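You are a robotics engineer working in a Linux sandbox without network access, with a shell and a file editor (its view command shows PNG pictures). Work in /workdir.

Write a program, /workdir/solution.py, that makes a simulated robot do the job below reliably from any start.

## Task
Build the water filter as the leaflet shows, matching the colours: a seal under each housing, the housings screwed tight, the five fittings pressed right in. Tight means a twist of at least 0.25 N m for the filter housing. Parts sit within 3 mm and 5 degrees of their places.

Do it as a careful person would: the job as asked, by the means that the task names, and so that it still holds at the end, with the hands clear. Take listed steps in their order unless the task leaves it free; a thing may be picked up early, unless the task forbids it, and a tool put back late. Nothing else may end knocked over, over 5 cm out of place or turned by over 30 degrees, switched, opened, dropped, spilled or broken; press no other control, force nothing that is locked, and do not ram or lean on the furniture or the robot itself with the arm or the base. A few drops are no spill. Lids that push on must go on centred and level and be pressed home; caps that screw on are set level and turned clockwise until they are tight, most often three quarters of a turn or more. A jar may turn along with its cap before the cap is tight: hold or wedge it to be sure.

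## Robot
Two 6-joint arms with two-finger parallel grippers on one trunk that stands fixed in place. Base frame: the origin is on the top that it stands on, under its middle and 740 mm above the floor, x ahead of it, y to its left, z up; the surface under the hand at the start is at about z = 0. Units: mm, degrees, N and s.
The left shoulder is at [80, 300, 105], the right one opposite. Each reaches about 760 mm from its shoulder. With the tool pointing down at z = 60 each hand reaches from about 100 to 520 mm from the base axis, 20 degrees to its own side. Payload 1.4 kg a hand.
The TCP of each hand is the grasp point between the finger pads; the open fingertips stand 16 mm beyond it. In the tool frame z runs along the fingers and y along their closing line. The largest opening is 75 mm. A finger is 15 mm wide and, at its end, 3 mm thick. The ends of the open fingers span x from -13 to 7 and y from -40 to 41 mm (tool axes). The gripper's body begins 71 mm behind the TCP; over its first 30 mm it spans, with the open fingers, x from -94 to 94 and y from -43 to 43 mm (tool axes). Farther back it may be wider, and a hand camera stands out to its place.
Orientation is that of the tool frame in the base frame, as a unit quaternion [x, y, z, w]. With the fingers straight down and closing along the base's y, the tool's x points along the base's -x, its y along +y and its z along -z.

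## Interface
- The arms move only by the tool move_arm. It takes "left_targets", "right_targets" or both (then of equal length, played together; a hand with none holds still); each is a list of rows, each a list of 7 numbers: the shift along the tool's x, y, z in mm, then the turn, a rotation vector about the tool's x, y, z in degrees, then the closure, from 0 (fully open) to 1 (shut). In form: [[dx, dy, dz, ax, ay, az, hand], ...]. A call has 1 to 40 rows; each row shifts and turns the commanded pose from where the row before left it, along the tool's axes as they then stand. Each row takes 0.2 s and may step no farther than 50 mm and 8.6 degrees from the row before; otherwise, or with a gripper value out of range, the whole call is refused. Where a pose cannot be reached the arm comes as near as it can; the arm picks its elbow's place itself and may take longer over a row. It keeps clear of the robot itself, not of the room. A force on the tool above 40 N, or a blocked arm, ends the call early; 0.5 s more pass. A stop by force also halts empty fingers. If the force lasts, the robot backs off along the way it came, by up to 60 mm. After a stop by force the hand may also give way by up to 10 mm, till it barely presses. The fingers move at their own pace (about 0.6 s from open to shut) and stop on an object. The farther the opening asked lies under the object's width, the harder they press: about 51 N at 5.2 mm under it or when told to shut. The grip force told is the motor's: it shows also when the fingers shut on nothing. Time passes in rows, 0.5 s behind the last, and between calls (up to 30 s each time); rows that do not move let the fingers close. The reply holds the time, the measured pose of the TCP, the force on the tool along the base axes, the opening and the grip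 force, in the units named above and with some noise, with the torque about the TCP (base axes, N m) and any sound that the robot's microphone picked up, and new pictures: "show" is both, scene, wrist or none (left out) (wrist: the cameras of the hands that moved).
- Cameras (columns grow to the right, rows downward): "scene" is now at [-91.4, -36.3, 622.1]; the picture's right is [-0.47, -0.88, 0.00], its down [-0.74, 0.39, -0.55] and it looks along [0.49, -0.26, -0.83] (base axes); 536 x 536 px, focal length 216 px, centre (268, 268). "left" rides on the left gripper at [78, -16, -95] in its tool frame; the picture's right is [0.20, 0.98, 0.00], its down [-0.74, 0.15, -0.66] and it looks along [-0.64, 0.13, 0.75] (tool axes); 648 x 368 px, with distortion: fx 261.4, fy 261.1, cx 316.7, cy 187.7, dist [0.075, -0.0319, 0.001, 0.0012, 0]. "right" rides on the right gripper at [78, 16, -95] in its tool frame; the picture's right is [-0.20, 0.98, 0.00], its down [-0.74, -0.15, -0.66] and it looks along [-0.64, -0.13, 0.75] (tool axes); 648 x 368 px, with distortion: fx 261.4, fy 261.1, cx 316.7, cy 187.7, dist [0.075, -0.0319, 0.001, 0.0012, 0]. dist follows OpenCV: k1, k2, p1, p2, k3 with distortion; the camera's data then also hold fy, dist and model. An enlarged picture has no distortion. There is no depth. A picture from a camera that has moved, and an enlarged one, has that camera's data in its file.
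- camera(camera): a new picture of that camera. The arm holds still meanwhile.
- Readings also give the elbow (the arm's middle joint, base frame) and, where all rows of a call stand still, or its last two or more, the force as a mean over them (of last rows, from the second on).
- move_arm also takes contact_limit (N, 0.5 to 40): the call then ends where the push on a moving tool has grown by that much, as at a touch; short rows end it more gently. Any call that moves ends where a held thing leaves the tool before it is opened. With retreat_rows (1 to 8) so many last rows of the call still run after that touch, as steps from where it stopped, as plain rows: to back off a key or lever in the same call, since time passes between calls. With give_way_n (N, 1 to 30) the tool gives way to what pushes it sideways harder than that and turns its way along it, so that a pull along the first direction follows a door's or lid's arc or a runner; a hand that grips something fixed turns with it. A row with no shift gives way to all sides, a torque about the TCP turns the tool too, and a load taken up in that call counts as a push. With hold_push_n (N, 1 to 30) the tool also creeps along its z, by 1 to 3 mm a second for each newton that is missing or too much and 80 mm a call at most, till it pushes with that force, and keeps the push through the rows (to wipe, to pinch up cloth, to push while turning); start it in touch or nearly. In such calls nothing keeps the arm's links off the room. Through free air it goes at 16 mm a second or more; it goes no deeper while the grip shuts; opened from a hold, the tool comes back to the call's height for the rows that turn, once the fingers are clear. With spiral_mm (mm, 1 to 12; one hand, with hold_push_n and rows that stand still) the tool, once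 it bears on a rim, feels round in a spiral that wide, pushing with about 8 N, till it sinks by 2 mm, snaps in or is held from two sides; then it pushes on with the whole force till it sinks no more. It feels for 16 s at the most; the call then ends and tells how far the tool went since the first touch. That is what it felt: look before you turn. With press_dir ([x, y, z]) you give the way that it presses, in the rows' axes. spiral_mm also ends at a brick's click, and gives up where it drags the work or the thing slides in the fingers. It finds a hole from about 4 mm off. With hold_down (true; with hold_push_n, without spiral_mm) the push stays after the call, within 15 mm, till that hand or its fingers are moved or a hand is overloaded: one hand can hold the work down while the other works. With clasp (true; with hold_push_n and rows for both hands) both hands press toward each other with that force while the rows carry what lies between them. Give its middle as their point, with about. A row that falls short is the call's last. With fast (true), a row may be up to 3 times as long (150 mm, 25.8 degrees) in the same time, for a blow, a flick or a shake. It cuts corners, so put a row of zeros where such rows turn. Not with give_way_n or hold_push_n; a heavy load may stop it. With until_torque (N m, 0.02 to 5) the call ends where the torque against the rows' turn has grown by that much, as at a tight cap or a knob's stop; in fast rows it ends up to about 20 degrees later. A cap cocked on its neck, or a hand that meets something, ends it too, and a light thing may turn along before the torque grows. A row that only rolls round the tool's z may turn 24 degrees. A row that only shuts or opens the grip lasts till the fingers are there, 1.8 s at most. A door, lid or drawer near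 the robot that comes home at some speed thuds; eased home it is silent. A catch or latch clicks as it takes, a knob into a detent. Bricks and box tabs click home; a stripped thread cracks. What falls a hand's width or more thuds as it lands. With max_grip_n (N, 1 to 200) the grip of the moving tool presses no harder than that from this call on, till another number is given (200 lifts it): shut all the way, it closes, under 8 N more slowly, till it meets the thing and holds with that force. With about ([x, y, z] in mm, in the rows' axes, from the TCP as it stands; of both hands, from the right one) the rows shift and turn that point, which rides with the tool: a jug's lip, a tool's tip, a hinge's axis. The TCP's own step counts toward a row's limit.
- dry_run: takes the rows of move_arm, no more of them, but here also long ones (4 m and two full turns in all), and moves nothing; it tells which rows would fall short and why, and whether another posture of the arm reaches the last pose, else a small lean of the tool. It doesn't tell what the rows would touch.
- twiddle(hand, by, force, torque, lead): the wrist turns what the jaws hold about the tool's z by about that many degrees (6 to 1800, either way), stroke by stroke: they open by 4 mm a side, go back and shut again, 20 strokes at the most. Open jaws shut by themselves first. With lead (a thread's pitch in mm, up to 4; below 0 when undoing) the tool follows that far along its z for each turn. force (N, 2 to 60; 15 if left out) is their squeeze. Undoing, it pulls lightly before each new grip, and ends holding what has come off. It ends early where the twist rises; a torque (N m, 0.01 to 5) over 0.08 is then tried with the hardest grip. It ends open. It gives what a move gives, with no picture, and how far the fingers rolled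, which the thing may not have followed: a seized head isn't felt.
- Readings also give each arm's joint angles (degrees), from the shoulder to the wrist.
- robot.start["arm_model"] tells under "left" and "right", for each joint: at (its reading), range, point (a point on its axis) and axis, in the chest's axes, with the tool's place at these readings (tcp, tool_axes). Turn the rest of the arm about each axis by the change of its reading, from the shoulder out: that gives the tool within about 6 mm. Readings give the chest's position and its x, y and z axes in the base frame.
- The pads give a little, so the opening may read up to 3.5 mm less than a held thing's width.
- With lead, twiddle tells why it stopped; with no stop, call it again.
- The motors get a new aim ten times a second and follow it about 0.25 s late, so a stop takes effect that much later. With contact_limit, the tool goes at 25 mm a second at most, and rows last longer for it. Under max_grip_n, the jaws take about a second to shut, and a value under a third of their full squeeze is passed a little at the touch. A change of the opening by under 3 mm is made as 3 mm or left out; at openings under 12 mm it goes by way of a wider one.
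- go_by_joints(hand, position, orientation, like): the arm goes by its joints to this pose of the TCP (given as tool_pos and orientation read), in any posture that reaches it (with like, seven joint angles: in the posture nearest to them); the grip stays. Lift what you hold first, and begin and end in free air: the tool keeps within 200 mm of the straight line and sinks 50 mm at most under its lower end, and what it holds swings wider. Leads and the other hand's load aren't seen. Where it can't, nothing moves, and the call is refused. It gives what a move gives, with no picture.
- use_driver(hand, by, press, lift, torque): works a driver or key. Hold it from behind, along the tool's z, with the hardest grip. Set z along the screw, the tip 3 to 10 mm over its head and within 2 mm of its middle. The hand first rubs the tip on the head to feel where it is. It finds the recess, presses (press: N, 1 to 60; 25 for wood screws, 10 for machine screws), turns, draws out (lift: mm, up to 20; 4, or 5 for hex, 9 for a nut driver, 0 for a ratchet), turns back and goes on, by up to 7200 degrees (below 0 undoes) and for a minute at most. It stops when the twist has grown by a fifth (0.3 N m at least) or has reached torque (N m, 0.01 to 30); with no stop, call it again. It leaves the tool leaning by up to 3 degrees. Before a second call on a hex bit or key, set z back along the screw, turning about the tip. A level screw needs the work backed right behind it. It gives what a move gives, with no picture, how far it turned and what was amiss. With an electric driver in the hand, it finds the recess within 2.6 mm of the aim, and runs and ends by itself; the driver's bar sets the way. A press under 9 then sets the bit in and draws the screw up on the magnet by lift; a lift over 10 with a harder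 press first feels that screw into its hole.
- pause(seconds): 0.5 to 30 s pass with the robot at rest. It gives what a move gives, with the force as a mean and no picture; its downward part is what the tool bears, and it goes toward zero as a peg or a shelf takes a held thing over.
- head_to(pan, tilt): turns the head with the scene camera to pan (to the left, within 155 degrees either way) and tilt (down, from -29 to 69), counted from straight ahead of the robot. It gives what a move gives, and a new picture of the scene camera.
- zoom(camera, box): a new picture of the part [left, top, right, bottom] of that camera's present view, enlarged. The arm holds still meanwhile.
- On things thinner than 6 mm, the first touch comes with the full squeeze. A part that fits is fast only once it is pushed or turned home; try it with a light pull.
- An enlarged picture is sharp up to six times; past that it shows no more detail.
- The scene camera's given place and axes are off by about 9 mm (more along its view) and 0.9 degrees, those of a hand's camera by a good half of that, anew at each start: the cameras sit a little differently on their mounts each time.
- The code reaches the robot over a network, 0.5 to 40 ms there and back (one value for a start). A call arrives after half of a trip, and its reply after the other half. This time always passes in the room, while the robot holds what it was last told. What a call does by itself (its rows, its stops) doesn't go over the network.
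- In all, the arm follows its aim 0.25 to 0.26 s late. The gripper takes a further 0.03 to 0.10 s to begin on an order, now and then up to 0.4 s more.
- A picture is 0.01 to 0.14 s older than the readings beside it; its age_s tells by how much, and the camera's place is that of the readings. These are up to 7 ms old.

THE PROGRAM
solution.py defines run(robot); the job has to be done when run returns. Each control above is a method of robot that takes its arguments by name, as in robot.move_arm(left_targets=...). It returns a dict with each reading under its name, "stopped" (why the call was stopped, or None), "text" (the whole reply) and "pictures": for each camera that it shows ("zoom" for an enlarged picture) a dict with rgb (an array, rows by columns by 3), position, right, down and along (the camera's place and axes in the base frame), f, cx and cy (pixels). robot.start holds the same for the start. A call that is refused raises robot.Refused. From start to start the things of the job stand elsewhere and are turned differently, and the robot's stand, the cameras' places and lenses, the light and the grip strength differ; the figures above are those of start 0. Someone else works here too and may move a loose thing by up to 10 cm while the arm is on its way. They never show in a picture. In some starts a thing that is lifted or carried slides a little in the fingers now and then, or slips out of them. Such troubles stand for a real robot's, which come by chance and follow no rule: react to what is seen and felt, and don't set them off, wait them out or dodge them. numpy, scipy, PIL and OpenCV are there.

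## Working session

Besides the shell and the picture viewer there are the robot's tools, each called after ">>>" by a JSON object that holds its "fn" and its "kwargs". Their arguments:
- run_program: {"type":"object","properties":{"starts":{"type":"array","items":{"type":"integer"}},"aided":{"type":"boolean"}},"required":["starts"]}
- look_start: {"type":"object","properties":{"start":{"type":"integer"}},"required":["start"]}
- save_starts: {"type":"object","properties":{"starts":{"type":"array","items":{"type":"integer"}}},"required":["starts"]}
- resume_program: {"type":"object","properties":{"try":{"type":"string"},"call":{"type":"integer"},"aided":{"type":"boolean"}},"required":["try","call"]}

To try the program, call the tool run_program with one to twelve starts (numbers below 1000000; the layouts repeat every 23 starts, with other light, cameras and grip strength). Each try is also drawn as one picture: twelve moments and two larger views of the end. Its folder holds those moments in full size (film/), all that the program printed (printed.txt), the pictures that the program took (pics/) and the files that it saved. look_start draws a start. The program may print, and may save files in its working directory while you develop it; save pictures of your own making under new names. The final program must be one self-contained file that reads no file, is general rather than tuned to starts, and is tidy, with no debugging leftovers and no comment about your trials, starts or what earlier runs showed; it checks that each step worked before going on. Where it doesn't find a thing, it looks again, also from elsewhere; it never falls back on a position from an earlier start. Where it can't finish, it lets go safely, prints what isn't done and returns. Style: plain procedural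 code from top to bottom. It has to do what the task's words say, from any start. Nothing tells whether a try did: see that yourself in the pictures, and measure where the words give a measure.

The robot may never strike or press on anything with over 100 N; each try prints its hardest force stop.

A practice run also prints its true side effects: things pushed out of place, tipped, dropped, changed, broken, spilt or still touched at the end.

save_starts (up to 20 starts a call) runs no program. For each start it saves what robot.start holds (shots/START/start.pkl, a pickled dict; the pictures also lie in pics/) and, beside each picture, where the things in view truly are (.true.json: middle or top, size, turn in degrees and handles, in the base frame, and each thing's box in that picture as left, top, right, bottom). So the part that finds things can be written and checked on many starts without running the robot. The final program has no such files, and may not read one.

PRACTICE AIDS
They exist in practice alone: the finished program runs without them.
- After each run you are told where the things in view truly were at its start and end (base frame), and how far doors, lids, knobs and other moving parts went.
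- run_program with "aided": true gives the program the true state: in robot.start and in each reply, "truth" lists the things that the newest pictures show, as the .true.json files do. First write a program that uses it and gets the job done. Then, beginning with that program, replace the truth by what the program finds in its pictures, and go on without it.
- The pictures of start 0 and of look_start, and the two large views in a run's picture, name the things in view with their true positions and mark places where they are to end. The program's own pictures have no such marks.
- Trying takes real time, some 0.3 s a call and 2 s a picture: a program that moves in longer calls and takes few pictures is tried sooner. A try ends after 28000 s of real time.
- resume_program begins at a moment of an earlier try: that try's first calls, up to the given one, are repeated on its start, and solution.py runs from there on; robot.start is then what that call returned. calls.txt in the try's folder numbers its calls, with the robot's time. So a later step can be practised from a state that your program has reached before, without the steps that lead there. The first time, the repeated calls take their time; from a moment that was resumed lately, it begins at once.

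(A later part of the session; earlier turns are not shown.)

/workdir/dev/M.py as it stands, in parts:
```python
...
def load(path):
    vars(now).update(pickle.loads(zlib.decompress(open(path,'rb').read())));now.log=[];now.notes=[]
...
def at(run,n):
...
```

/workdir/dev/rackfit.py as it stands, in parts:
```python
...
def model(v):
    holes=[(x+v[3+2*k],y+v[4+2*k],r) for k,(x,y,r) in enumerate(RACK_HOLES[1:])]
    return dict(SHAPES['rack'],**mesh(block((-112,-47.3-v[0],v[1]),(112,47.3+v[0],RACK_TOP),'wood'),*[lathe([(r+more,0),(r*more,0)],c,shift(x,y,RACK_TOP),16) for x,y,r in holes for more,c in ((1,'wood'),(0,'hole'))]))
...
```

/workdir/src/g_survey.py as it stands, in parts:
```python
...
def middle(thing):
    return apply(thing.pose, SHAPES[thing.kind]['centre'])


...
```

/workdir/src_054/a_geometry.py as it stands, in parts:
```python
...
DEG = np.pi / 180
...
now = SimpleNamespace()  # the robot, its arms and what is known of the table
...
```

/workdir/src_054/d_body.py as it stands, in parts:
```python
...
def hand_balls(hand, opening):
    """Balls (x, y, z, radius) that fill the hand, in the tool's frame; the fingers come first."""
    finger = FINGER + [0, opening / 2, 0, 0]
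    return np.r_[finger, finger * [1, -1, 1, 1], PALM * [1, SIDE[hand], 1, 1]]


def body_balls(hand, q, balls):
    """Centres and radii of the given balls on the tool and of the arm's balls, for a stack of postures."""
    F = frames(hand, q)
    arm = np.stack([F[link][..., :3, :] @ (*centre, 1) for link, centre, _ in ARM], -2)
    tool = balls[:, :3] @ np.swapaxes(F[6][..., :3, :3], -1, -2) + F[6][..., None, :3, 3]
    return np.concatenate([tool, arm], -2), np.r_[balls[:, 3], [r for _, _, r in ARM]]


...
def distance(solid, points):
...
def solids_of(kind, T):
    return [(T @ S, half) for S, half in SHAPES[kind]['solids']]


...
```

View /workdir/runs/054_start80/film.png

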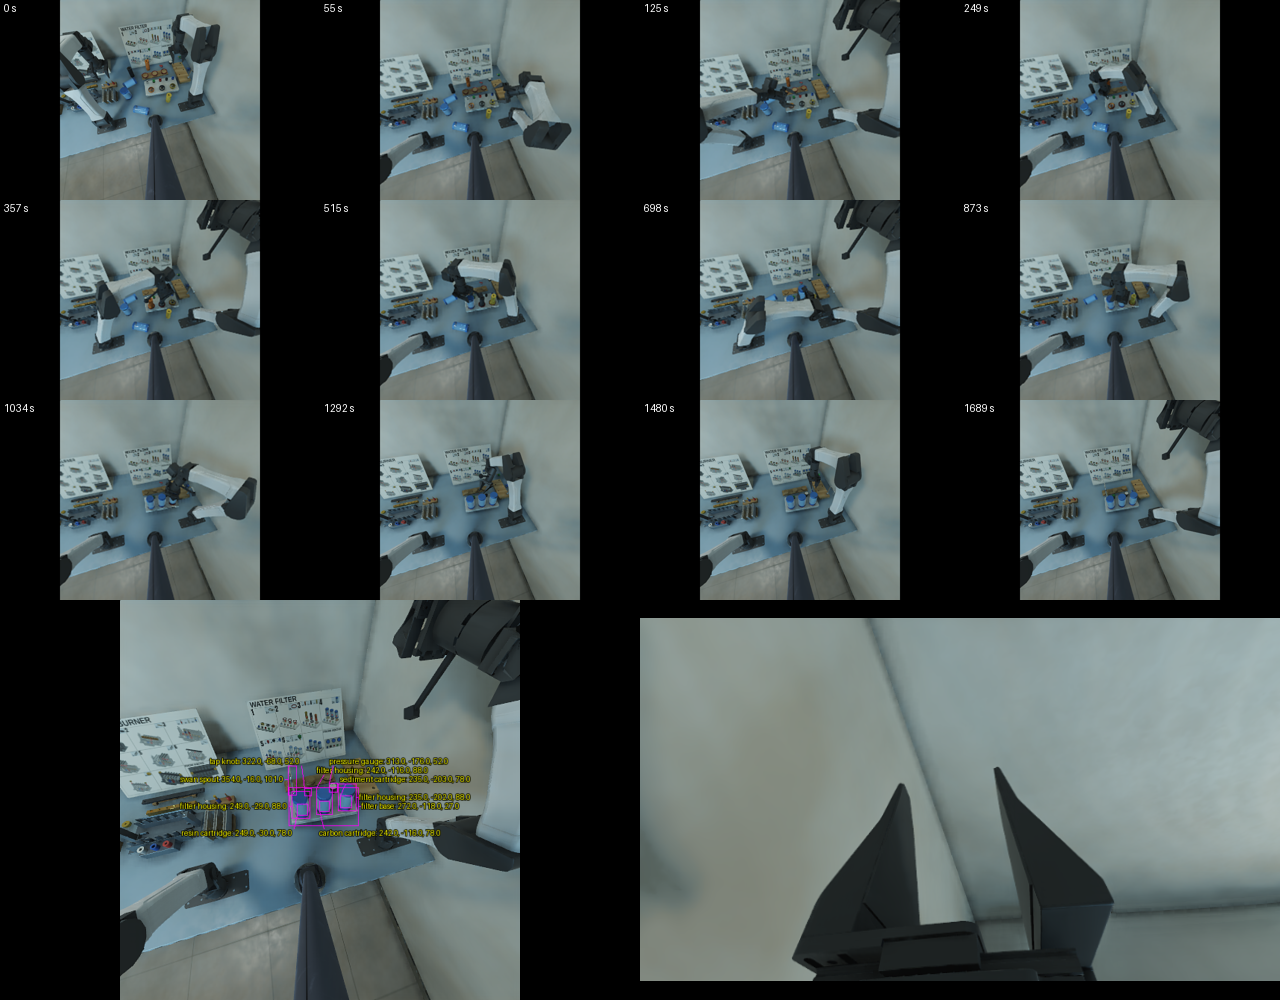

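```bash
cd /workdir && grep -h "leant on\|leaned" -r runs/0[45]*/calls.txt 2>/dev/null | head; cat > /tmp/t.py <<'E'
exec(open('/workdir/dev/M.py').read())
import re
for d in sorted(glob.glob('/workdir/runs/0[345]*_start*')):
    try: log,notes=pickle.load(open(d+'/log.pkl','rb'))
    except Exception: continue
    for i,l in enumerate(log):
        if l and 'leant' in l[2].get('text',''):
            m=[x for x in l[2]['text'].splitlines() if 'leant' in x][0];hand='left' if 'left' in m else 'right'
            print(d[-11:],i+1,m,l[2][hand+'_elbow'],l[2][hand+'_joint angles'] if hand+'_joint angles' in l[2] else '')
            try:
                at(d.split('/')[-1],i+1);arm=now.arms[hand]
                c,r=body_balls(hand,arm.q,hand_balls(hand,75)[:1]);
                print('   q',arm.q/DEG,'offs',arm.model[:6]/DEG)
                for t in now.things:
                    if t.pose is None: continue
                    g=np.min([distance(s,c)-r for s in solids_of(t.kind,t.pose)],0)
                    if g.min()<70: print('   ',t.kind,middle(t),g.round())
            except Exception as e: print('   x',e)
E
python /tmp/t.py; grep -m8 "found" runs/054_start80/trace.txt; sed -n '/^def frames/,/^def forward/p' src/a_geometry.py
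```

```text
043_start31 27 the right forearm leant on something, up to 12 N [-30.0, -377.1, 330.1] [40.6, -31.6, 0.0, 122.8, 69.5, 85.6, 70.6]
   q [ 41.45 -31.47  32.76  67.81   3.65  72.56] offs [ 0.97  0.01 -0.21 -1.86 -0.64  1.94]
043_start34 171 the right forearm leant on something, up to 44 N [-77.1, -377.1, 301.1] [29.3, -42.0, 0.0, 138.4, 50.1, 95.0, 14.4]
   q [ 30.5  -41.91  47.97  50.14  -7.29  16.08] offs [ 1.32  0.14 -0.97 -0.06 -2.28  1.62]
    seal [ 237.36 -200.89   34.01] [ 68. 124. 181. 229. 278. 326. 372. 370. 354. 323. 296. 265. 260. 229.]
    black [ 242.4  -114.03   75.98] [ 35. 178. 221. 258. 299. 342. 382. 366. 339. 298. 260. 218. 196. 157.]
045_start41 1019 the left forearm leant on something, up to 20 N [112.2, 35.0, 188.0] [79.0, 71.6, 0.0, 30.1, 15.0, 109.5, 1.2]
   q [-81.3   72.68 -61.47  15.41  20.52   1.4 ] offs [-2.13  0.55 -1.29 -0.65  1.    2.53]
    rack [ 397.07 -341.51   12.37] [ 36. 570. 528. 486. 445. 406. 350. 332. 305. 266. 231. 193. 206. 191.]
    spout [ 244.26 -238.82   57.68] [141. 481. 434. 385. 338. 290. 222. 185. 144.  96.  50.   6.  30.  45.]
045_start41 1044 the left forearm leant on something, up to 5 N [112.1, 39.9, 203.2] [78.7, 68.1, 0.0, 37.9, 6.7, 103.3, -13.3]
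   q [-80.98  68.9  -52.98   6.66  14.32  15.83] offs [-2.13  0.55 -1.29 -0.65  1.    2.53]
    rack [ 397.07 -341.51   12.37] [ 57. 570. 530. 489. 450. 414. 361. 340. 310. 270. 232. 191. 205. 192.]
    spout [ 244.26 -238.82   57.68] [155. 481. 435. 387. 341. 295. 228. 190. 148. 100.  53.   4.  26.  40.]
045_start41 1047 the left forearm leant on something, up to 4 N [101.1, 66.1, 255.0] [80.1, 55.5, 0.0, 61.4, -2.0, 104.4, -12.6]
   q [-82.46  56.32 -29.69  -1.87  15.38  15.14] offs [-2.13  0.55 -1.29 -0.65  1.    2.53]
    rack [ 397.07 -341.51   12.37] [ 61. 570. 538. 505. 475. 448. 409. 382. 348. 305. 264. 216. 223. 206.]
    spout [ 244.26 -238.82   57.68] [120. 481. 440. 398. 357. 319. 265. 225. 183. 134.  87.  35.  36.  32.]
048_start49 682 the right wrist leant on something, up to 4 N [122.2, -292.0, 366.1] [7.8, 9.2, 0.0, 136.1, -19.3, 109.4, 93.5]
   q [  6.35   9.59  46.19 -13.97 -18.24  93.28] offs [-1.32  0.08 -0.11  4.83  1.01 -0.24]
    orange [ 303.55 -254.28   77.08] [207. 165. 165. 171. 188. 214. 240. 209. 171. 124.  79.  28.  58.  65.]
    housing [ 305.71 -167.3    86.31] [217. 188. 186. 188. 201. 223. 245. 213. 177. 134.  93.  52.  74.  78.]
    housing [ 303.55 -254.28   86.2 ] [197. 155. 152. 156. 171. 197. 223. 192. 154. 108.  64.  13.  40.  48.]
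    black [ 305.71 -167.3    76.58] [227. 198. 198. 203. 218. 241. 263. 232. 196. 152. 112.  69.  92.  95.]
048_start49 683 the right wrist leant on something, up to 4 N [122.2, -292.0, 366.1] [7.8, 9.2, 0.0, 136.1, -19.3, 109.4, 93.5]
   q [  6.41   9.59  46.21 -14.02 -18.41  93.16] offs [-1.32  0.08 -0.11  4.83  1.01 -0.24]
    orange [ 303.55 -254.28   77.08] [207. 165. 165. 171. 188. 214. 240. 209. 171. 124.  79.  28.  58.  65.]
    housing [ 305.71 -167.3    86.31] [217. 188. 186. 188. 201. 223. 245. 213. 177. 134.  93.  51.  74.  78.]
    housing [ 303.55 -254.28   86.2 ] [197. 155. 152. 156. 171. 197. 223. 192. 154. 107.  64.  13.  40.  48.]
    black [ 305.71 -167.3    76.58] [227. 198. 198. 203. 218. 241. 263. 232. 196. 152. 111.  69.  91.  94.]
048_start49 684 the right wrist leant on something, up to 5 N [78.0, -296.0, 369.0] [10.9, -0.3, 0.0, 138.9, -11.7, 111.7, 95.5]
   q [  9.45   0.04  49.    -6.36 -20.67  95.22] offs [-1.32  0.08 -0.11  4.83  1.01 -0.24]
    orange [ 303.55 -254.28   77.08] [178. 165. 174. 187. 211. 241. 270. 239. 200. 153. 106.  55.  73.  66.]
    housing [ 305.71 -167.3    86.31] [187. 187. 194. 204. 223. 249. 274. 242. 204. 158. 114.  65.  77.  69.]
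    housing [ 303.55 -254.28   86.2 ] [168. 155. 162. 173. 194. 224. 252. 221. 183. 135.  90.  40.  58.  48.]
048_start58 107 the right forearm leant on something, up to 42 N [127.0, -331.1, 362.9] [-24.6, 11.9, 0.0, 83.4, 64.5, 75.7, -4.7]
   q [-26.07  12.25  -6.95  65.57  12.09  -5.69] offs [-1.25  0.02 -0.72  0.71 -2.28 -0.94]
048_start58 267 the right forearm leant on something, up to 33 N [153.0, -339.8, 355.9] [-23.3, 17.9, 0.0, 79.4, 67.2, 75.9, 9.5]
   q [-24.36  18.35 -11.    68.24  11.57   8.65] offs [-1.25  0.02 -0.72  0.71 -2.28 -0.94]
048_start58 274 the right forearm leant on something, up to 19 N [244.0, -362.2, 303.9] [-18.8, 41.2, 0.0, 63.0, 26.9, 44.6, 100.8]
   q [-19.91  41.85 -27.48  28.4   42.97  99.81] offs [-1.25  0.02 -0.72  0.71 -2.28 -0.94]
048_start58 807 the right forearm leant on something, up to 15 N [173.0, -348.0, 348.1] [-22.9, 22.9, 0.0, 86.8, 60.7, 86.3, 57.2]
   q [-24.31  23.4   -3.66  61.73   1.48  56.04] offs [-1.25  0.02 -0.72  0.71 -2.28 -0.94]
    rack [ 356.22 -390.26   10.68] [ 49. 142. 158. 180. 209. 245. 278. 303. 314. 297. 281. 256. 240. 202.]
    elbow [ 415.47 -449.2     8.78] [ 66. 312. 314. 318. 328. 345. 359. 360. 346. 316. 289. 259. 240. 201.]
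048_start58 808 the right forearm leant on something, up to 11 N [173.1, -347.0, 349.1] [-22.5, 22.7, 0.0, 86.7, 60.8, 85.8, 57.2]
   q [-23.92  23.14  -3.57  61.75   1.87  56.14] offs [-1.25  0.02 -0.72  0.71 -2.28 -0.94]
    rack [ 356.22 -390.26   10.68] [ 51. 142. 159. 180. 210. 245. 279. 304. 315. 298. 282. 257. 241. 202.]
    elbow [ 415.47 -449.2     8.78] [ 69. 312. 314. 318. 329. 346. 360. 361. 347. 317. 291. 261. 241. 202.]
048_start58 811 the right forearm leant on something, up to 40 N [182.2, -351.0, 344.1] [-22.6, 25.2, 0.0, 79.4, 77.0, 76.6, 57.1]
   q [-24.01  25.57 -10.95  77.85  10.99  56.14] offs [-1.25  0.02 -0.72  0.71 -2.28 -0.94]
048_start58 814 the right forearm leant on something, up to 27 N [187.2, -352.2, 341.0] [-22.3, 26.5, 0.0, 78.0, 78.2, 82.7, 71.4]
   q [-23.74  26.84 -12.27  78.91   4.9   70.39] offs [-1.25  0.02 -0.72  0.71 -2.28 -0.94]
    rack [ 356.22 -390.26   10.68] [ 63. 142. 155. 174. 202. 236. 269. 300. 317. 305. 293. 273. 247. 204.]
048_start58 830 the right forearm leant on something, up to 28 N [183.1, -349.9, 344.0] [-22.1, 25.3, 0.0, 71.8, 76.3, 77.9, -4.1]
   q [-23.43  25.7  -18.49  77.08   9.75  -5.1 ] offs [-1.25  0.02 -0.72  0.71 -2.28 -0.94]
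048_start58 841 the right forearm leant on something, up to 43 N [186.0, -351.0, 342.1] [-22.1, 26.2, 0.0, 80.0, 69.6, 76.4, 75.8]
   q [-23.51  26.62 -10.35  70.52  11.22  74.73] offs [-1.25  0.02 -0.72  0.71 -2.28 -0.94]
    rack [ 356.22 -390.26   10.68] [ 69. 142. 155. 175. 203. 237. 270. 299. 314. 301. 287. 266. 245. 204.]
048_start58 845 the right forearm leant on something, up to 15 N [166.0, -345.1, 351.1] [-22.9, 21.1, 0.0, 91.9, 52.4, 80.2, 7.8]
   q [-24.31  21.53   1.56  53.35   7.47   6.75] offs [-1.25  0.02 -0.72  0.71 -2.28 -0.94]
    rack [ 356.22 -390.26   10.68] [ 38. 142. 160. 183. 213. 249. 283. 304. 311. 291. 272. 244. 233. 196.]
    elbow [ 415.47 -449.2     8.78] [ 54. 312. 316. 321. 333. 351. 367. 363. 346. 313. 282. 248. 233. 195.]
048_start58 849 the right forearm leant on something, up to 19 N [192.2, -353.8, 339.0] [-22.4, 27.6, 0.0, 76.7, 88.4, 63.9, -73.5]
   q [-23.76  27.97 -13.55  88.92  23.74 -74.33] offs [-1.25  0.02 -0.72  0.71 -2.28 -0.94]
048_start58 865 the right forearm leant on something, up to 12 N [169.9, -346.0, 350.0] [-22.7, 22.0, 0.0, 79.9, 72.5, 87.5, 76.0]
   q [-24.14  22.38 -10.31  73.32   0.14  74.98] offs [-1.25  0.02 -0.72  0.71 -2.28 -0.94]
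048_start58 869 the right forearm leant on something, up to 14 N [190.2, -352.1, 340.0] [-21.8, 27.0, 0.0, 68.2, 79.6, 82.2, 39.8]
   q [-23.2   27.45 -22.24  80.55   5.45  38.8 ] offs [-1.25  0.02 -0.72  0.71 -2.28 -0.94]
048_start58 873 the right forearm leant on something, up to 33 N [153.9, -339.9, 356.1] [-22.7, 18.2, 0.0, 79.5, 55.3, 71.1, -18.1]
   q [-24.11  18.57 -10.76  56.39  16.58 -19.14] offs [-1.25  0.02 -0.72  0.71 -2.28 -0.94]
048_start58 877 the right forearm leant on something, up to 43 N [156.9, -341.0, 355.0] [-23.1, 18.8, 0.0, 74.8, 67.3, 64.2, 21.7]
   q [-24.44  19.18 -15.48  68.34  23.36  20.69] offs [-1.25  0.02 -0.72  0.71 -2.28 -0.94]
049_start79 553 the right forearm leant on something, up to 11 N [156.0, -422.0, 331.1] [-51.8, 31.0, 0.0, 100.3, 83.4, 111.1, -30.8]
   q [-50.89  31.21  10.34  83.44 -21.45 -29.7 ] offs [ 0.74 -0.38 -0.15  0.47 -0.39  1.19]
    rack [ 372.62 -527.64   11.5 ] [117. 217. 217. 222. 235. 257. 277. 273. 256. 222. 188. 147. 104.  56.]
    yellow [ 125.31 -207.94   47.55] [257.  57.  91. 127. 169. 214. 256. 298. 335. 347. 365. 379. 391. 372.]
    black [ 186.15 -268.12   47.57] [201.  61.  77. 103. 140. 182. 221. 252. 278. 282. 293. 303. 312. 291.]
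    knob [ 188.29 -448.84   15.  ] [ 46. 129. 139. 155. 182. 217. 250. 260. 257. 238. 226. 211. 193. 156.]
    spout [ 255.43 -422.62   56.7 ] [116. 116.  89.  67.  66.  86. 114. 125. 131. 121. 126. 136. 153. 137.]
053_start71 897 the right forearm leant on something, up to 8 N [75.9, -422.0, 348.0] [-82.4, 23.1, 0.0, 137.9, 70.5, 22.7, 38.3]
   q [-82.67  22.91  47.06  70.31  66.32  37.41] offs [-0.42 -0.2  -0.96  0.1  -0.6  -0.82]
    seal [ 323.93 -405.99   33.64] [ 63. 211. 227. 245. 271. 301. 330. 317. 300. 271. 249. 225. 218. 199.]
    orange [ 323.93 -405.99   75.88] [ 57. 212. 212. 216. 229. 250. 270. 260. 252. 234. 225. 216. 224. 210.]
    housing [ 323.93 -405.99   86.4 ] [ 46. 202. 200. 201. 212. 232. 252. 242. 235. 218. 211. 205. 214. 200.]
    spout [ 247.73 -426.06   60.31] [ 28. 161. 157. 155. 161. 177. 195. 181. 173. 159. 157. 156. 160. 143.]
053_start71 898 the right forearm leant on something, up to 8 N [75.9, -422.0, 348.0] [-82.3, 23.1, 0.0, 137.9, 70.6, 22.8, 38.3]
   q [-82.67  22.89  47.08  70.3   66.33  37.42] offs [-0.42 -0.2  -0.96  0.1  -0.6  -0.82]
    seal [ 323.93 -405.99   33.64] [ 63. 211. 227. 245. 271. 301. 330. 317. 300. 271. 249. 225. 217. 199.]
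    orange [ 323.93 -405.99   75.88] [ 57. 212. 212. 216. 229. 250. 270. 260. 252. 234. 225. 216. 224. 210.]
    housing [ 323.93 -405.99   86.4 ] [ 46. 202. 200. 201. 212. 232. 252. 242. 235. 218. 211. 205. 214. 199.]
    spout [ 247.73 -426.06   60.31] [ 28. 161. 157. 155. 161. 177. 195. 181. 173. 159. 157. 156. 160. 143.]
053_start71 899 the right forearm leant on something, up to 7 N [63.1, -339.8, 368.0] [-85.6, 4.3, 0.0, 156.4, 39.2, 13.9, 71.0]
   q [-85.84   4.21  65.72  39.04  75.14  70.27] offs [-0.42 -0.2  -0.96  0.1  -0.6  -0.82]
    orange [ 323.93 -405.99   75.88] [ 67. 213. 220. 231. 249. 275. 299. 278. 261. 236. 219. 202. 216. 210.]
    housing [ 323.93 -405.99   86.4 ] [ 57. 203. 208. 216. 233. 257. 280. 260. 243. 220. 204. 190. 205. 200.]
    spout [ 247.73 -426.06   60.31] [ 29. 162. 168. 175. 190. 212. 234. 206. 185. 160. 147. 134. 149. 141.]
054_start80 60 the left upper arm leant on something, up to 25 N [250.9, 114.0, 198.9] [44.2, 69.1, 0.0, 22.6, 42.0, 28.0, 98.5]
   q [-43.28  69.22 -66.73  44.32 -61.1  -95.62] offs [ 0.73  1.01 -0.74  2.32  0.51  2.97]
    housing [252.46 161.95  52.74] [370. 144. 100.  60.  34.  34.  42.  92. 147. 178. 214. 246. 307. 328.]
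054_start80 61 the left upper arm leant on something, up to 18 N [251.0, 112.9, 197.0] [44.3, 69.5, 0.0, 21.7, 42.4, 28.1, 98.5]
   q [-43.31  69.84 -67.95  44.74 -61.15 -95.65] offs [ 0.73  1.01 -0.74  2.32  0.51  2.97]
    housing [252.46 161.95  52.74] [371. 144. 100.  60.  32.  32.  40.  90. 146. 177. 214. 246. 307. 329.]
054_start80 62 the left upper arm leant on something, up to 5 N [216.1, 133.2, 267.0] [47.0, 52.2, 0.0, 52.8, 28.6, 42.8, 95.1]
   q [-46.1   53.07 -37.91  31.87 -46.44 -92.06] offs [ 0.73  1.01 -0.74  2.32  0.51  2.97]
  found 12 rack 0.86 [ 390.3 -342.9   11.1] [0. 0. 1.]
  found 12 board 0.74 [ 437.  -110.8    2.3] [ 0. -0.  1.]
  found 12 seal 0.76 [ 439.2 -198.2   18.1] [ 0. -0.  1.]
  found 12 seal 0.69 [ 437.5 -110.7   18.5] [-0.  0.  1.]
  found 12 seal 0.66 [437.2 -23.4  18.5] [-0.  0.  1.]
  found 12 yellow 0.75 [ 157.2 -150.9   47.4] [-0.  0.  1.]
  found 12 orange 0.77 [517.5 -65.8  47.4] [-0.  0.  1.]
  found 12 housing 0.85 [379.2 115.9  28.3] [-0.3  0.9 -0. ]
def frames(hand, q):
    """The frames of the six joints and of the tool."""
    T, out = shift(60, -300 * SIDE[hand], 0), []
    for i in range(6):
        T = T @ LINKS[i] @ turn(AXES[i], q[..., i])
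        out.append(T)
    return out + [T @ TOOL]


def forward(hand, q):
```

```bash
cd /workdir && wc -l src/*.py && cat src/l_mounting.py
```

```text
   160 src/a_geometry.py
   204 src/b_shapes.py
   248 src/c_vision.py
    94 src/d_body.py
   140 src/e_paths.py
   219 src/f_motion.py
   250 src/g_survey.py
    99 src/h_calibrate.py
   274 src/i_grasps.py
   243 src/j_search.py
   173 src/k_handling.py
   286 src/l_mounting.py
    69 src/z_run.py
  2459 total


# ---------------------------------------------------------------- mounting things on the base

TIGHT = .34  # N m of twist beyond that of free turning
MISSES = np.mgrid[-5.6:5.7:.35, -5.6:5.7:.35, :1].reshape(3, -1).T  # where an opening may be, from where it appears to be
TURNING = dict(GRASPS, housing=np.array([
    SimpleNamespace(tool=G, width=width, opening=opening, cost=cost, back=np.zeros(3)) for height in (97, 88, 76)
    for G, width, opening, cost in across(56, (height,), (0,), spare=14, leans=range(-60, 61, 15), cost=(97 - height) / 20)]))
TURNING['spout'] = np.r_[  # by its neck, else by its body; the upright pipe slips in the fingers
    all_grasps('spout', [(shift(0, -36, 0) @ G, *rest) for G, *rest in across(9.4, (131,), (2,), (90, 270), 0, 24, range(-60, 61, 10))]),
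    [SimpleNamespace(**dict(vars(grasp), cost=grasp.cost + (15 if grasp.width < 10 else 2))) for grasp in GRASPS['spout']]]


def seat_for(kind, colour):
    """A thing's place on the base, with heights counted from there.

    turned counts a housing's steps of ten degrees.
    It is brought in at rise, meets the rim unless it is centred to within play, is in once it is below inside,
    and is lowered to short with the given push.
    """
    if kind in SOCKETS:
        pose, heights, push = SOCKETS[kind][0] @ shift(0, 0, SOCKET_TOP - 15), (24, 15, 8.3 if kind == 'spout' else 11, 1.5, 1.1), 9
    else:
        pose = NECKS[colour] @ shift(0, 0, DECK)
        heights, push = {'seal': ((28, 15, 21.5, 13, 1.6), 0), 'housing': ((104, 15, 13.2, 10, 1.6), 4)}.get(kind, ((32, 23, 12, 0, 2.4), 2))
    return SimpleNamespace(kind=kind, colour=colour, pose=pose, push=push, thing=None, hand=None,
                           sits=False, snapped=False, tight=False, turned=0, shoves=0,
                           **dict(zip(('rise', 'rim', 'inside', 'short', 'play'), heights)))


def offset_from(hand, seat):
    """Looks at the held thing over its seat; gives the seat's place and the thing's offset from it."""
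    arm, p = now.arms[hand], observe(hand)
    require(p['held'], f'the {seat.kind} has slipped out')
    require(p['base seen'] or p['base shown'] < .2, 'the base is not to be seen')
    place = (p['base'] @ seat.pose)[:3, 3]
    print('  off', len(now.log), f"base {p['base score']:.2f}", place - (now.base @ seat.pose)[:3, 3], (arm.tool @ arm.in_hand)[:3, 3] - place, (arm.tool @ arm.in_hand)[:2, 2] / DEG, arm.force)  #dbg
    return place, (arm.tool @ arm.in_hand)[:3, 3] - place


def push_home(hand, seat, tool, grasp):
    """Pushes the fitting that the hand holds harder and harder, till it snaps in; tells whether it got all the push there is."""
    arm, q, push = now.arms[hand], inverse(hand, tool)[0], 16
    while not seat.snapped and size(arm.force) < 35 and push < 56:
        if push > 30 and rate_pushes(hand, tool @ inv(grasp.tool), [grasp], push)[0] > 20:
            break
        seat.snapped = 'snap' in drive(hand, [q], 5, press=push, still=2)['text']
        print('  push', len(now.log), f'{push:.0f}', seat.snapped, (inv(tool) @ now.arms[hand].tool)[:3, 3], now.arms[hand].force)  #dbg
        push += min(4.5, 36.5 - size(arm.force))
    firm = size(arm.force) > 33
    drive(hand, [q], 12, press=1)
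    return firm


def slide(kind, before, after):
    """How far the hand has to move to make up for a change of a thing's pose in it; a round thing's spin does not count."""
    points, spins = np.array([(0, 0, 0), (0, 0, -60)]), turn(2, np.arange(-60, 61, 2) * DEG * SHAPES[kind]['round'])
    return min(size(apply(after @ spin @ inv(before), points) - points).max() for spin in spins)


def insert(hand, seat, spin):
    """Lowers the held thing into its seat, trying other spots as long as it meets the rim."""
    arm, fitting = now.arms[hand], seat.kind in SOCKETS
    odds, aim, drift = (1 + (size(MISSES) / 3.5) ** 2) ** -3, np.zeros(3), np.zeros(3)
    catches = np.exp(-(size(MISSES[:, None] - MISSES) / seat.play) ** 4)

    def tool_at(height):
        facing = arm.tool @ arm.in_hand if SHAPES[seat.kind]['round'] else now.base @ seat.pose @ spin
        return shift(*place + aim - drift + height * UP) @ turn(2, np.arctan2(facing[1, 0], facing[0, 0])) @ inv(arm.in_hand)

    planned = arm.in_hand
    place, off = offset_from(hand, seat)
    require(slide(seat.kind, planned, arm.in_hand) < 9, f'the {seat.kind} has slid in the fingers')
    if seat.kind == 'housing':
        pinpoint(hand, tool_at(seat.rise), tool_at(seat.rise - 12), arm.in_hand[:3, 3], 2)
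        drive(hand, line(hand, tool_at(78)), 8, still=2)
        require(short_of(hand, tool_at(78)) < 10, 'the housing has caught on the cartridge')
    for _ in range(14 if fitting else 4 if seat.kind == 'seal' else 7):
        drive(hand, line(hand, tool_at(seat.rim + 8)), 10, still=2)
        place, off = offset_from(hand, seat)
        pinpoint(hand, tool_at(seat.rim + 4), tool_at(seat.rim - 6), arm.in_hand[:3, 3], seat.play * .6)
        path = line(hand, tool_at(seat.short - 1))
        seat.snapped = 'snap' in drive(hand, [*path, path[-1]], 5, press=[0] * len(path) + [seat.push], still=2)['text']
        place, off = offset_from(hand, seat)
        if seat.snapped or off[2] < seat.inside and size(off[:2]) < (2 if seat.kind == 'seal' else 5):
            break
        require(off[2] < seat.rim + 7, f'something is in the way of the {seat.kind}')
        drive(hand, line(hand, tool_at(seat.rim + 3)), 10)
        ray = place + off - (arm.tool @ arm.eye)[:3, 3]
        for spot, weight in ((off, .75), (aim, .4)):
            odds *= 1 - weight * np.exp(-(size(MISSES - spot * [1, 1, 0]) / seat.play) ** 4)
        odds *= np.exp(-(size(MISSES + ray * [1, 1, 0] * np.clip(seat.rim - off[2], -2, 2) / ray[2]) / 4) ** 2)
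        aim, drift = MISSES[(catches @ odds).argmax()], np.clip(drift + .35 * (off - aim) * [1, 1, 0], -4, 4)
        print('  MISS', len(now.log), 'next', aim, drift)  #dbg
    else:
        require(seat.kind == 'seal', f'the {seat.kind} does not go in')
    aim, drift = np.zeros((2, 3)) if fitting else (aim, drift)
    if fitting and rate_pushes(hand, arm.tool @ arm.in_hand, [present_grasp(hand)])[0] < 8:
        push_home(hand, seat, tool_at(0), present_grasp(hand))
    elif seat.push:
        drive(hand, line(hand, tool_at(off[2] + 1))[-1:], 12)


def measure(seat):
    """The seated thing's pose from its seat, as the hand's camera shows it from here or else from nearby; None if it is not seen."""
    thing, play = seat.thing, .3 if seat.kind in SOCKETS else 1
    facing, found = levelled(inv(now.base) @ thing.pose)[:3, :3], None
    for view in range(4):
        if view:
            seat.hand = stand_off(seat.hand, thing)
        p = observe(seat.hand, thing)
        T = p['base'] @ seat.pose
        T[:3, :3] = T[:3, :3] @ facing
        yaws = [0] if SHAPES[thing.kind]['round'] else range(-40 - 40 * view, 41 + 40 * view, 10)
        guesses = [raised(T, height) @ turn(2, yaw * DEG) for height in (0, 6, 12) for yaw in yaws]
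        score, S = max((settle(thing.kind, S, p, [4, 2.5, 1.5, 1], (play, play, 4, 1, 1, 20)) for S in guesses), key=lambda fit: fit[0])
        now.notes.append(('fit', len(now.log), thing.kind, inv(p['pose']) @ S, score))  #dbg
        print('  measured', len(now.log), f"{score:.2f} base {p['base score']:.2f}", untwist(inv(p['base'] @ seat.pose) @ S) * [1, 1, 1, 57, 57, 57], tells_turn(thing, p['pose']))  #dbg
        if score > .45 and p['base seen']:
            found = inv(p['base'] @ seat.pose) @ S
            thing.pose = now.base @ seat.pose @ shift(0, 0, found[2, 3]) @ turn(2, untwist(levelled(found))[5])
            if tells_turn(thing, p['pose']):
                break
    return found


def holder():
    return next((hand for hand, arm in now.arms.items() if arm.held), None)


def still_outside(hand, seat):
    """Whether the hand still holds the thing and has not got it into its seat."""
    arm, p = now.arms[hand], observe(hand)
    off = (arm.tool @ arm.in_hand - p['base'] @ seat.pose)[:3, 3]
    return p['held'] and not seat.snapped and (off[2] > seat.inside or size(off[:2]) > 8)


def bring(seat):
    """Brings a thing to its seat, by way of the table where it has to be gripped anew, and lets go of it there."""
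    for _ in range(5):
        plan = None if holder() else fetch(seat.kind, seat)
        hand = holder()
        arm = now.arms[hand]
        cost = rate_seats(hand, arm.held, seat, [present_grasp(hand)])[:, 0]
        if arm.doubts < 2 and cost.min() < (40 if plan is None or plan.place is None else 2):
            break
        lay_down(hand, seat)
    require(arm.held, f'the {seat.kind} cannot be brought to its place')
    spin = SPINS[cost.argmin()]
    print('SEAT', len(now.log), seat.kind, f'{cost.min():.1f}', cost.argmin() * 15)  #dbg
    checkpoint('held ' + seat.kind)  #dbg
    arm.doubts += 1
    travel(hand, inverse(hand, raised(now.base @ seat.pose @ spin, seat.rise + 4) @ inv(arm.in_hand))[0])
    if arm.opening < arm.width - 3:
        check_hold(hand)
    if not attempt(insert, hand, seat, spin) and still_outside(hand, seat):
        arm.held.trouble[hand] += 1.5
        drive(hand, line(hand, raised(arm.tool, max(5, seat.rise + seat.pose[2, 3] - (arm.tool @ arm.in_hand)[2, 3]))), 10)
        require(False, f'the {seat.kind} has to be brought in anew')
    arm.held.seat, seat.thing, seat.hand = seat, arm.held, hand
    let_go(hand)


def unseat(seat, complaint):
    """Takes a thing that turns out not to be in its seat for a loose one again."""
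    thing = seat.thing
    thing.seat = seat.thing = None
    seat.sits, seat.turned, seat.shoves = False, 0, 0
    relocate(seat.hand, thing)
    require(False, complaint)


def mount(seat):
    """Puts a thing in its seat and checks how it sits."""
    if not seat.thing:
        bring(seat)
    found = measure(seat)
    height = found[2, 3] if found is not None else 0 if seat.kind in SOCKETS else np.inf
    if not seat.snapped and height > {'housing': 13.3, 'spout': 11}.get(seat.kind, 13 if seat.kind in SOCKETS else 3):
        unseat(seat, f'the {seat.kind} does not sit right')
    seat.sits = True
    checkpoint('mounted ' + seat.kind)  #dbg


def plan_stroke(thing, angles):
    """The hand and grasp that can best turn a seated thing, and through which of the angles."""
    grasps, best = TURNING[thing.kind], (np.inf,)
    for hand in hands():
        cost = rate_holds(hand, thing, thing.pose @ turn(2, angles), grasps, 0)
        for first in range(36 if thing.kind == 'housing' else 1):
            total = (np.maximum.accumulate(cost[first:])[1:] / 2 + [grasp.cost for grasp in grasps] + thing.trouble[hand]
                     + 2.5 * angles[-1] / (angles[first + 1:, None] - angles[first]))
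            last, g = np.unravel_index(total.argmin(), total.shape)
            best = min(best, (total.min(), hand, grasps[g], angles[first:first + last + 2]), key=lambda plan: plan[0])
    require(len(best) > 1, f'the {thing.kind} cannot be turned')
    print('STROKE', len(now.log), f'{best[0]:.1f}', best[1], inv(best[2].tool)[:3, 2], inv(best[2].tool)[:3, 3], best[3][[0, -1]] / DEG)  #dbg
    return best[1:]


def close_in(hand, thing, grasp, angles):
    """Brings the open fingers round a seated thing; gives the postures that turn it through the angles."""
    tools = thing.pose @ turn(2, angles) @ grasp.tool
    path = np.array(way_out(hand, inverse(hand, tools[0])[0], hand_balls(hand, grasp.opening), obstacles(hand)))
    was = now.base @ thing.seat.pose
    travel(hand, path[-1], grasp.opening)
    drive(hand, path[-1:], 8)
    correction = shift(*(observe(hand)['base'] @ thing.seat.pose - was)[:3, 3])
    require(size(correction[:3, 3]) < 9, 'the base has moved')
    drive(hand, inverse(hand, correction @ forward(hand, path[::-1]))[0], 9, still=2)
    return inverse(hand, correction @ tools)[0]


def tighten(seat):
    """Screws a housing down, stroke by stroke, till the twist rises, and checks that it has come down."""
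    thing = seat.thing
    hand, grasp, angles = plan_stroke(thing, -10 * DEG * np.arange(61))
    arm, stroke, seat.hand = now.arms[hand], close_in(hand, thing, grasp, angles), hand
    felt, squeeze, limit, at = [.06] * 3, 26, seat.turned + 200, 0
    while felt[-1] < np.median(felt) + TIGHT and seat.turned < limit:
        if at == 0:
            grip(hand, 0, squeeze)
            require(abs(arm.opening - grasp.width) < 6, 'the fingers missed the housing')
        some = stroke[at + 1:at + (4 if seat.turned < 75 else 2)]
        drive(hand, some, 15, press=squeeze / 6, max_grip_n=squeeze)
        at, seat.turned = at + len(some), seat.turned + len(some)
        felt.append(arm.torque[2])
        print('  turn', len(now.log), seat.turned, (inv(forward(hand, some[-1])) @ arm.tool)[:3, 3], arm.force, (arm.torque * 100).round(), arm.opening)  #dbg
        if felt[-1] > np.median(felt) + TIGHT / 2:
            squeeze = min(squeeze + 10, 56)
        if at == len(stroke) - 1 and felt[-1] < np.median(felt) + TIGHT:
            drive(hand, some[-1:], 15, still=0)
            grip(hand, grasp.opening)
            drive(hand, stroke[::-1], 28, still=2)
            at = 0
    drive(hand, stroke[at:at + 1], 15, still=0)
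    grip(hand, grasp.opening)
    withdraw(hand)
    found = measure(seat)
    require(seat.turned < limit and (found is None or found[2, 3] < 8), 'the housing is not tight')
    seat.tight = True


def press(seat):
    """Grips a fitting anew that has not snapped into its socket yet, and pushes it home."""
    thing, options = seat.thing, []
    poses, grasps = spun(thing.kind, thing.pose), GRASPS[thing.kind]
    for hand in hands():
        cost = rate_holds(hand, thing, poses, grasps, 0) + rate_pushes(hand, poses, grasps) + [grasp.cost for grasp in grasps]
        options.append((cost.min() + thing.trouble[hand], hand, *np.unravel_index(cost.argmin(), cost.shape)))
    cost, hand, spin, g = min(options)
    print('PRESS', len(now.log), f'{cost:.1f}', hand, inv(grasps[g].tool)[:3, 2], inv(grasps[g].tool)[:3, 3])  #dbg
    require(cost < np.inf, f'the {thing.kind} cannot be pressed')
    thing.trouble[hand] += 4
    seat.hand = hand
    q = close_in(hand, thing, grasps[g], np.array([spin * 15 * DEG]))[0]
    grip(hand, 0, 55)
    gripped = now.arms[hand].opening > 3
    firm = gripped and push_home(hand, seat, raised(forward(hand, q), (now.base @ seat.pose - thing.pose)[2, 3]), grasps[g])
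    grip(hand, grasps[g].opening)
    withdraw(hand)
    found = measure(seat)
    if found is None and not seat.snapped and (seat.shoves or not gripped):
        unseat(seat, f'the {thing.kind} is not in its socket')
    seat.shoves += firm
    require(seat.snapped or seat.shoves > 1 and found is not None and found[2, 3] < 1.5, f'the {thing.kind} is not pressed home')
    seat.snapped = True


def align(seat):
    """Turns a fitting in its socket till it points as the leaflet shows."""
    thing = seat.thing
    for _ in range(9):
        found = measure(seat)
        require(found is not None, f'the {thing.kind} is not to be seen')
        angle = -untwist(found)[5]
        if abs(angle) < 2.2 * DEG:
            return
        seat.hand, grasp, angles = plan_stroke(thing, np.linspace(0, angle, 2 + int(abs(angle) / (10 * DEG))))
        stroke = close_in(seat.hand, thing, grasp, angles)
        grip(seat.hand, 0)
        drive(seat.hand, stroke, 8, press=1, still=2)
        thing.pose = thing.pose @ turn(2, angles[-1])
        grip(seat.hand, grasp.opening)
        withdraw(seat.hand)
    require(False, f'the {thing.kind} does not point the right way')
```

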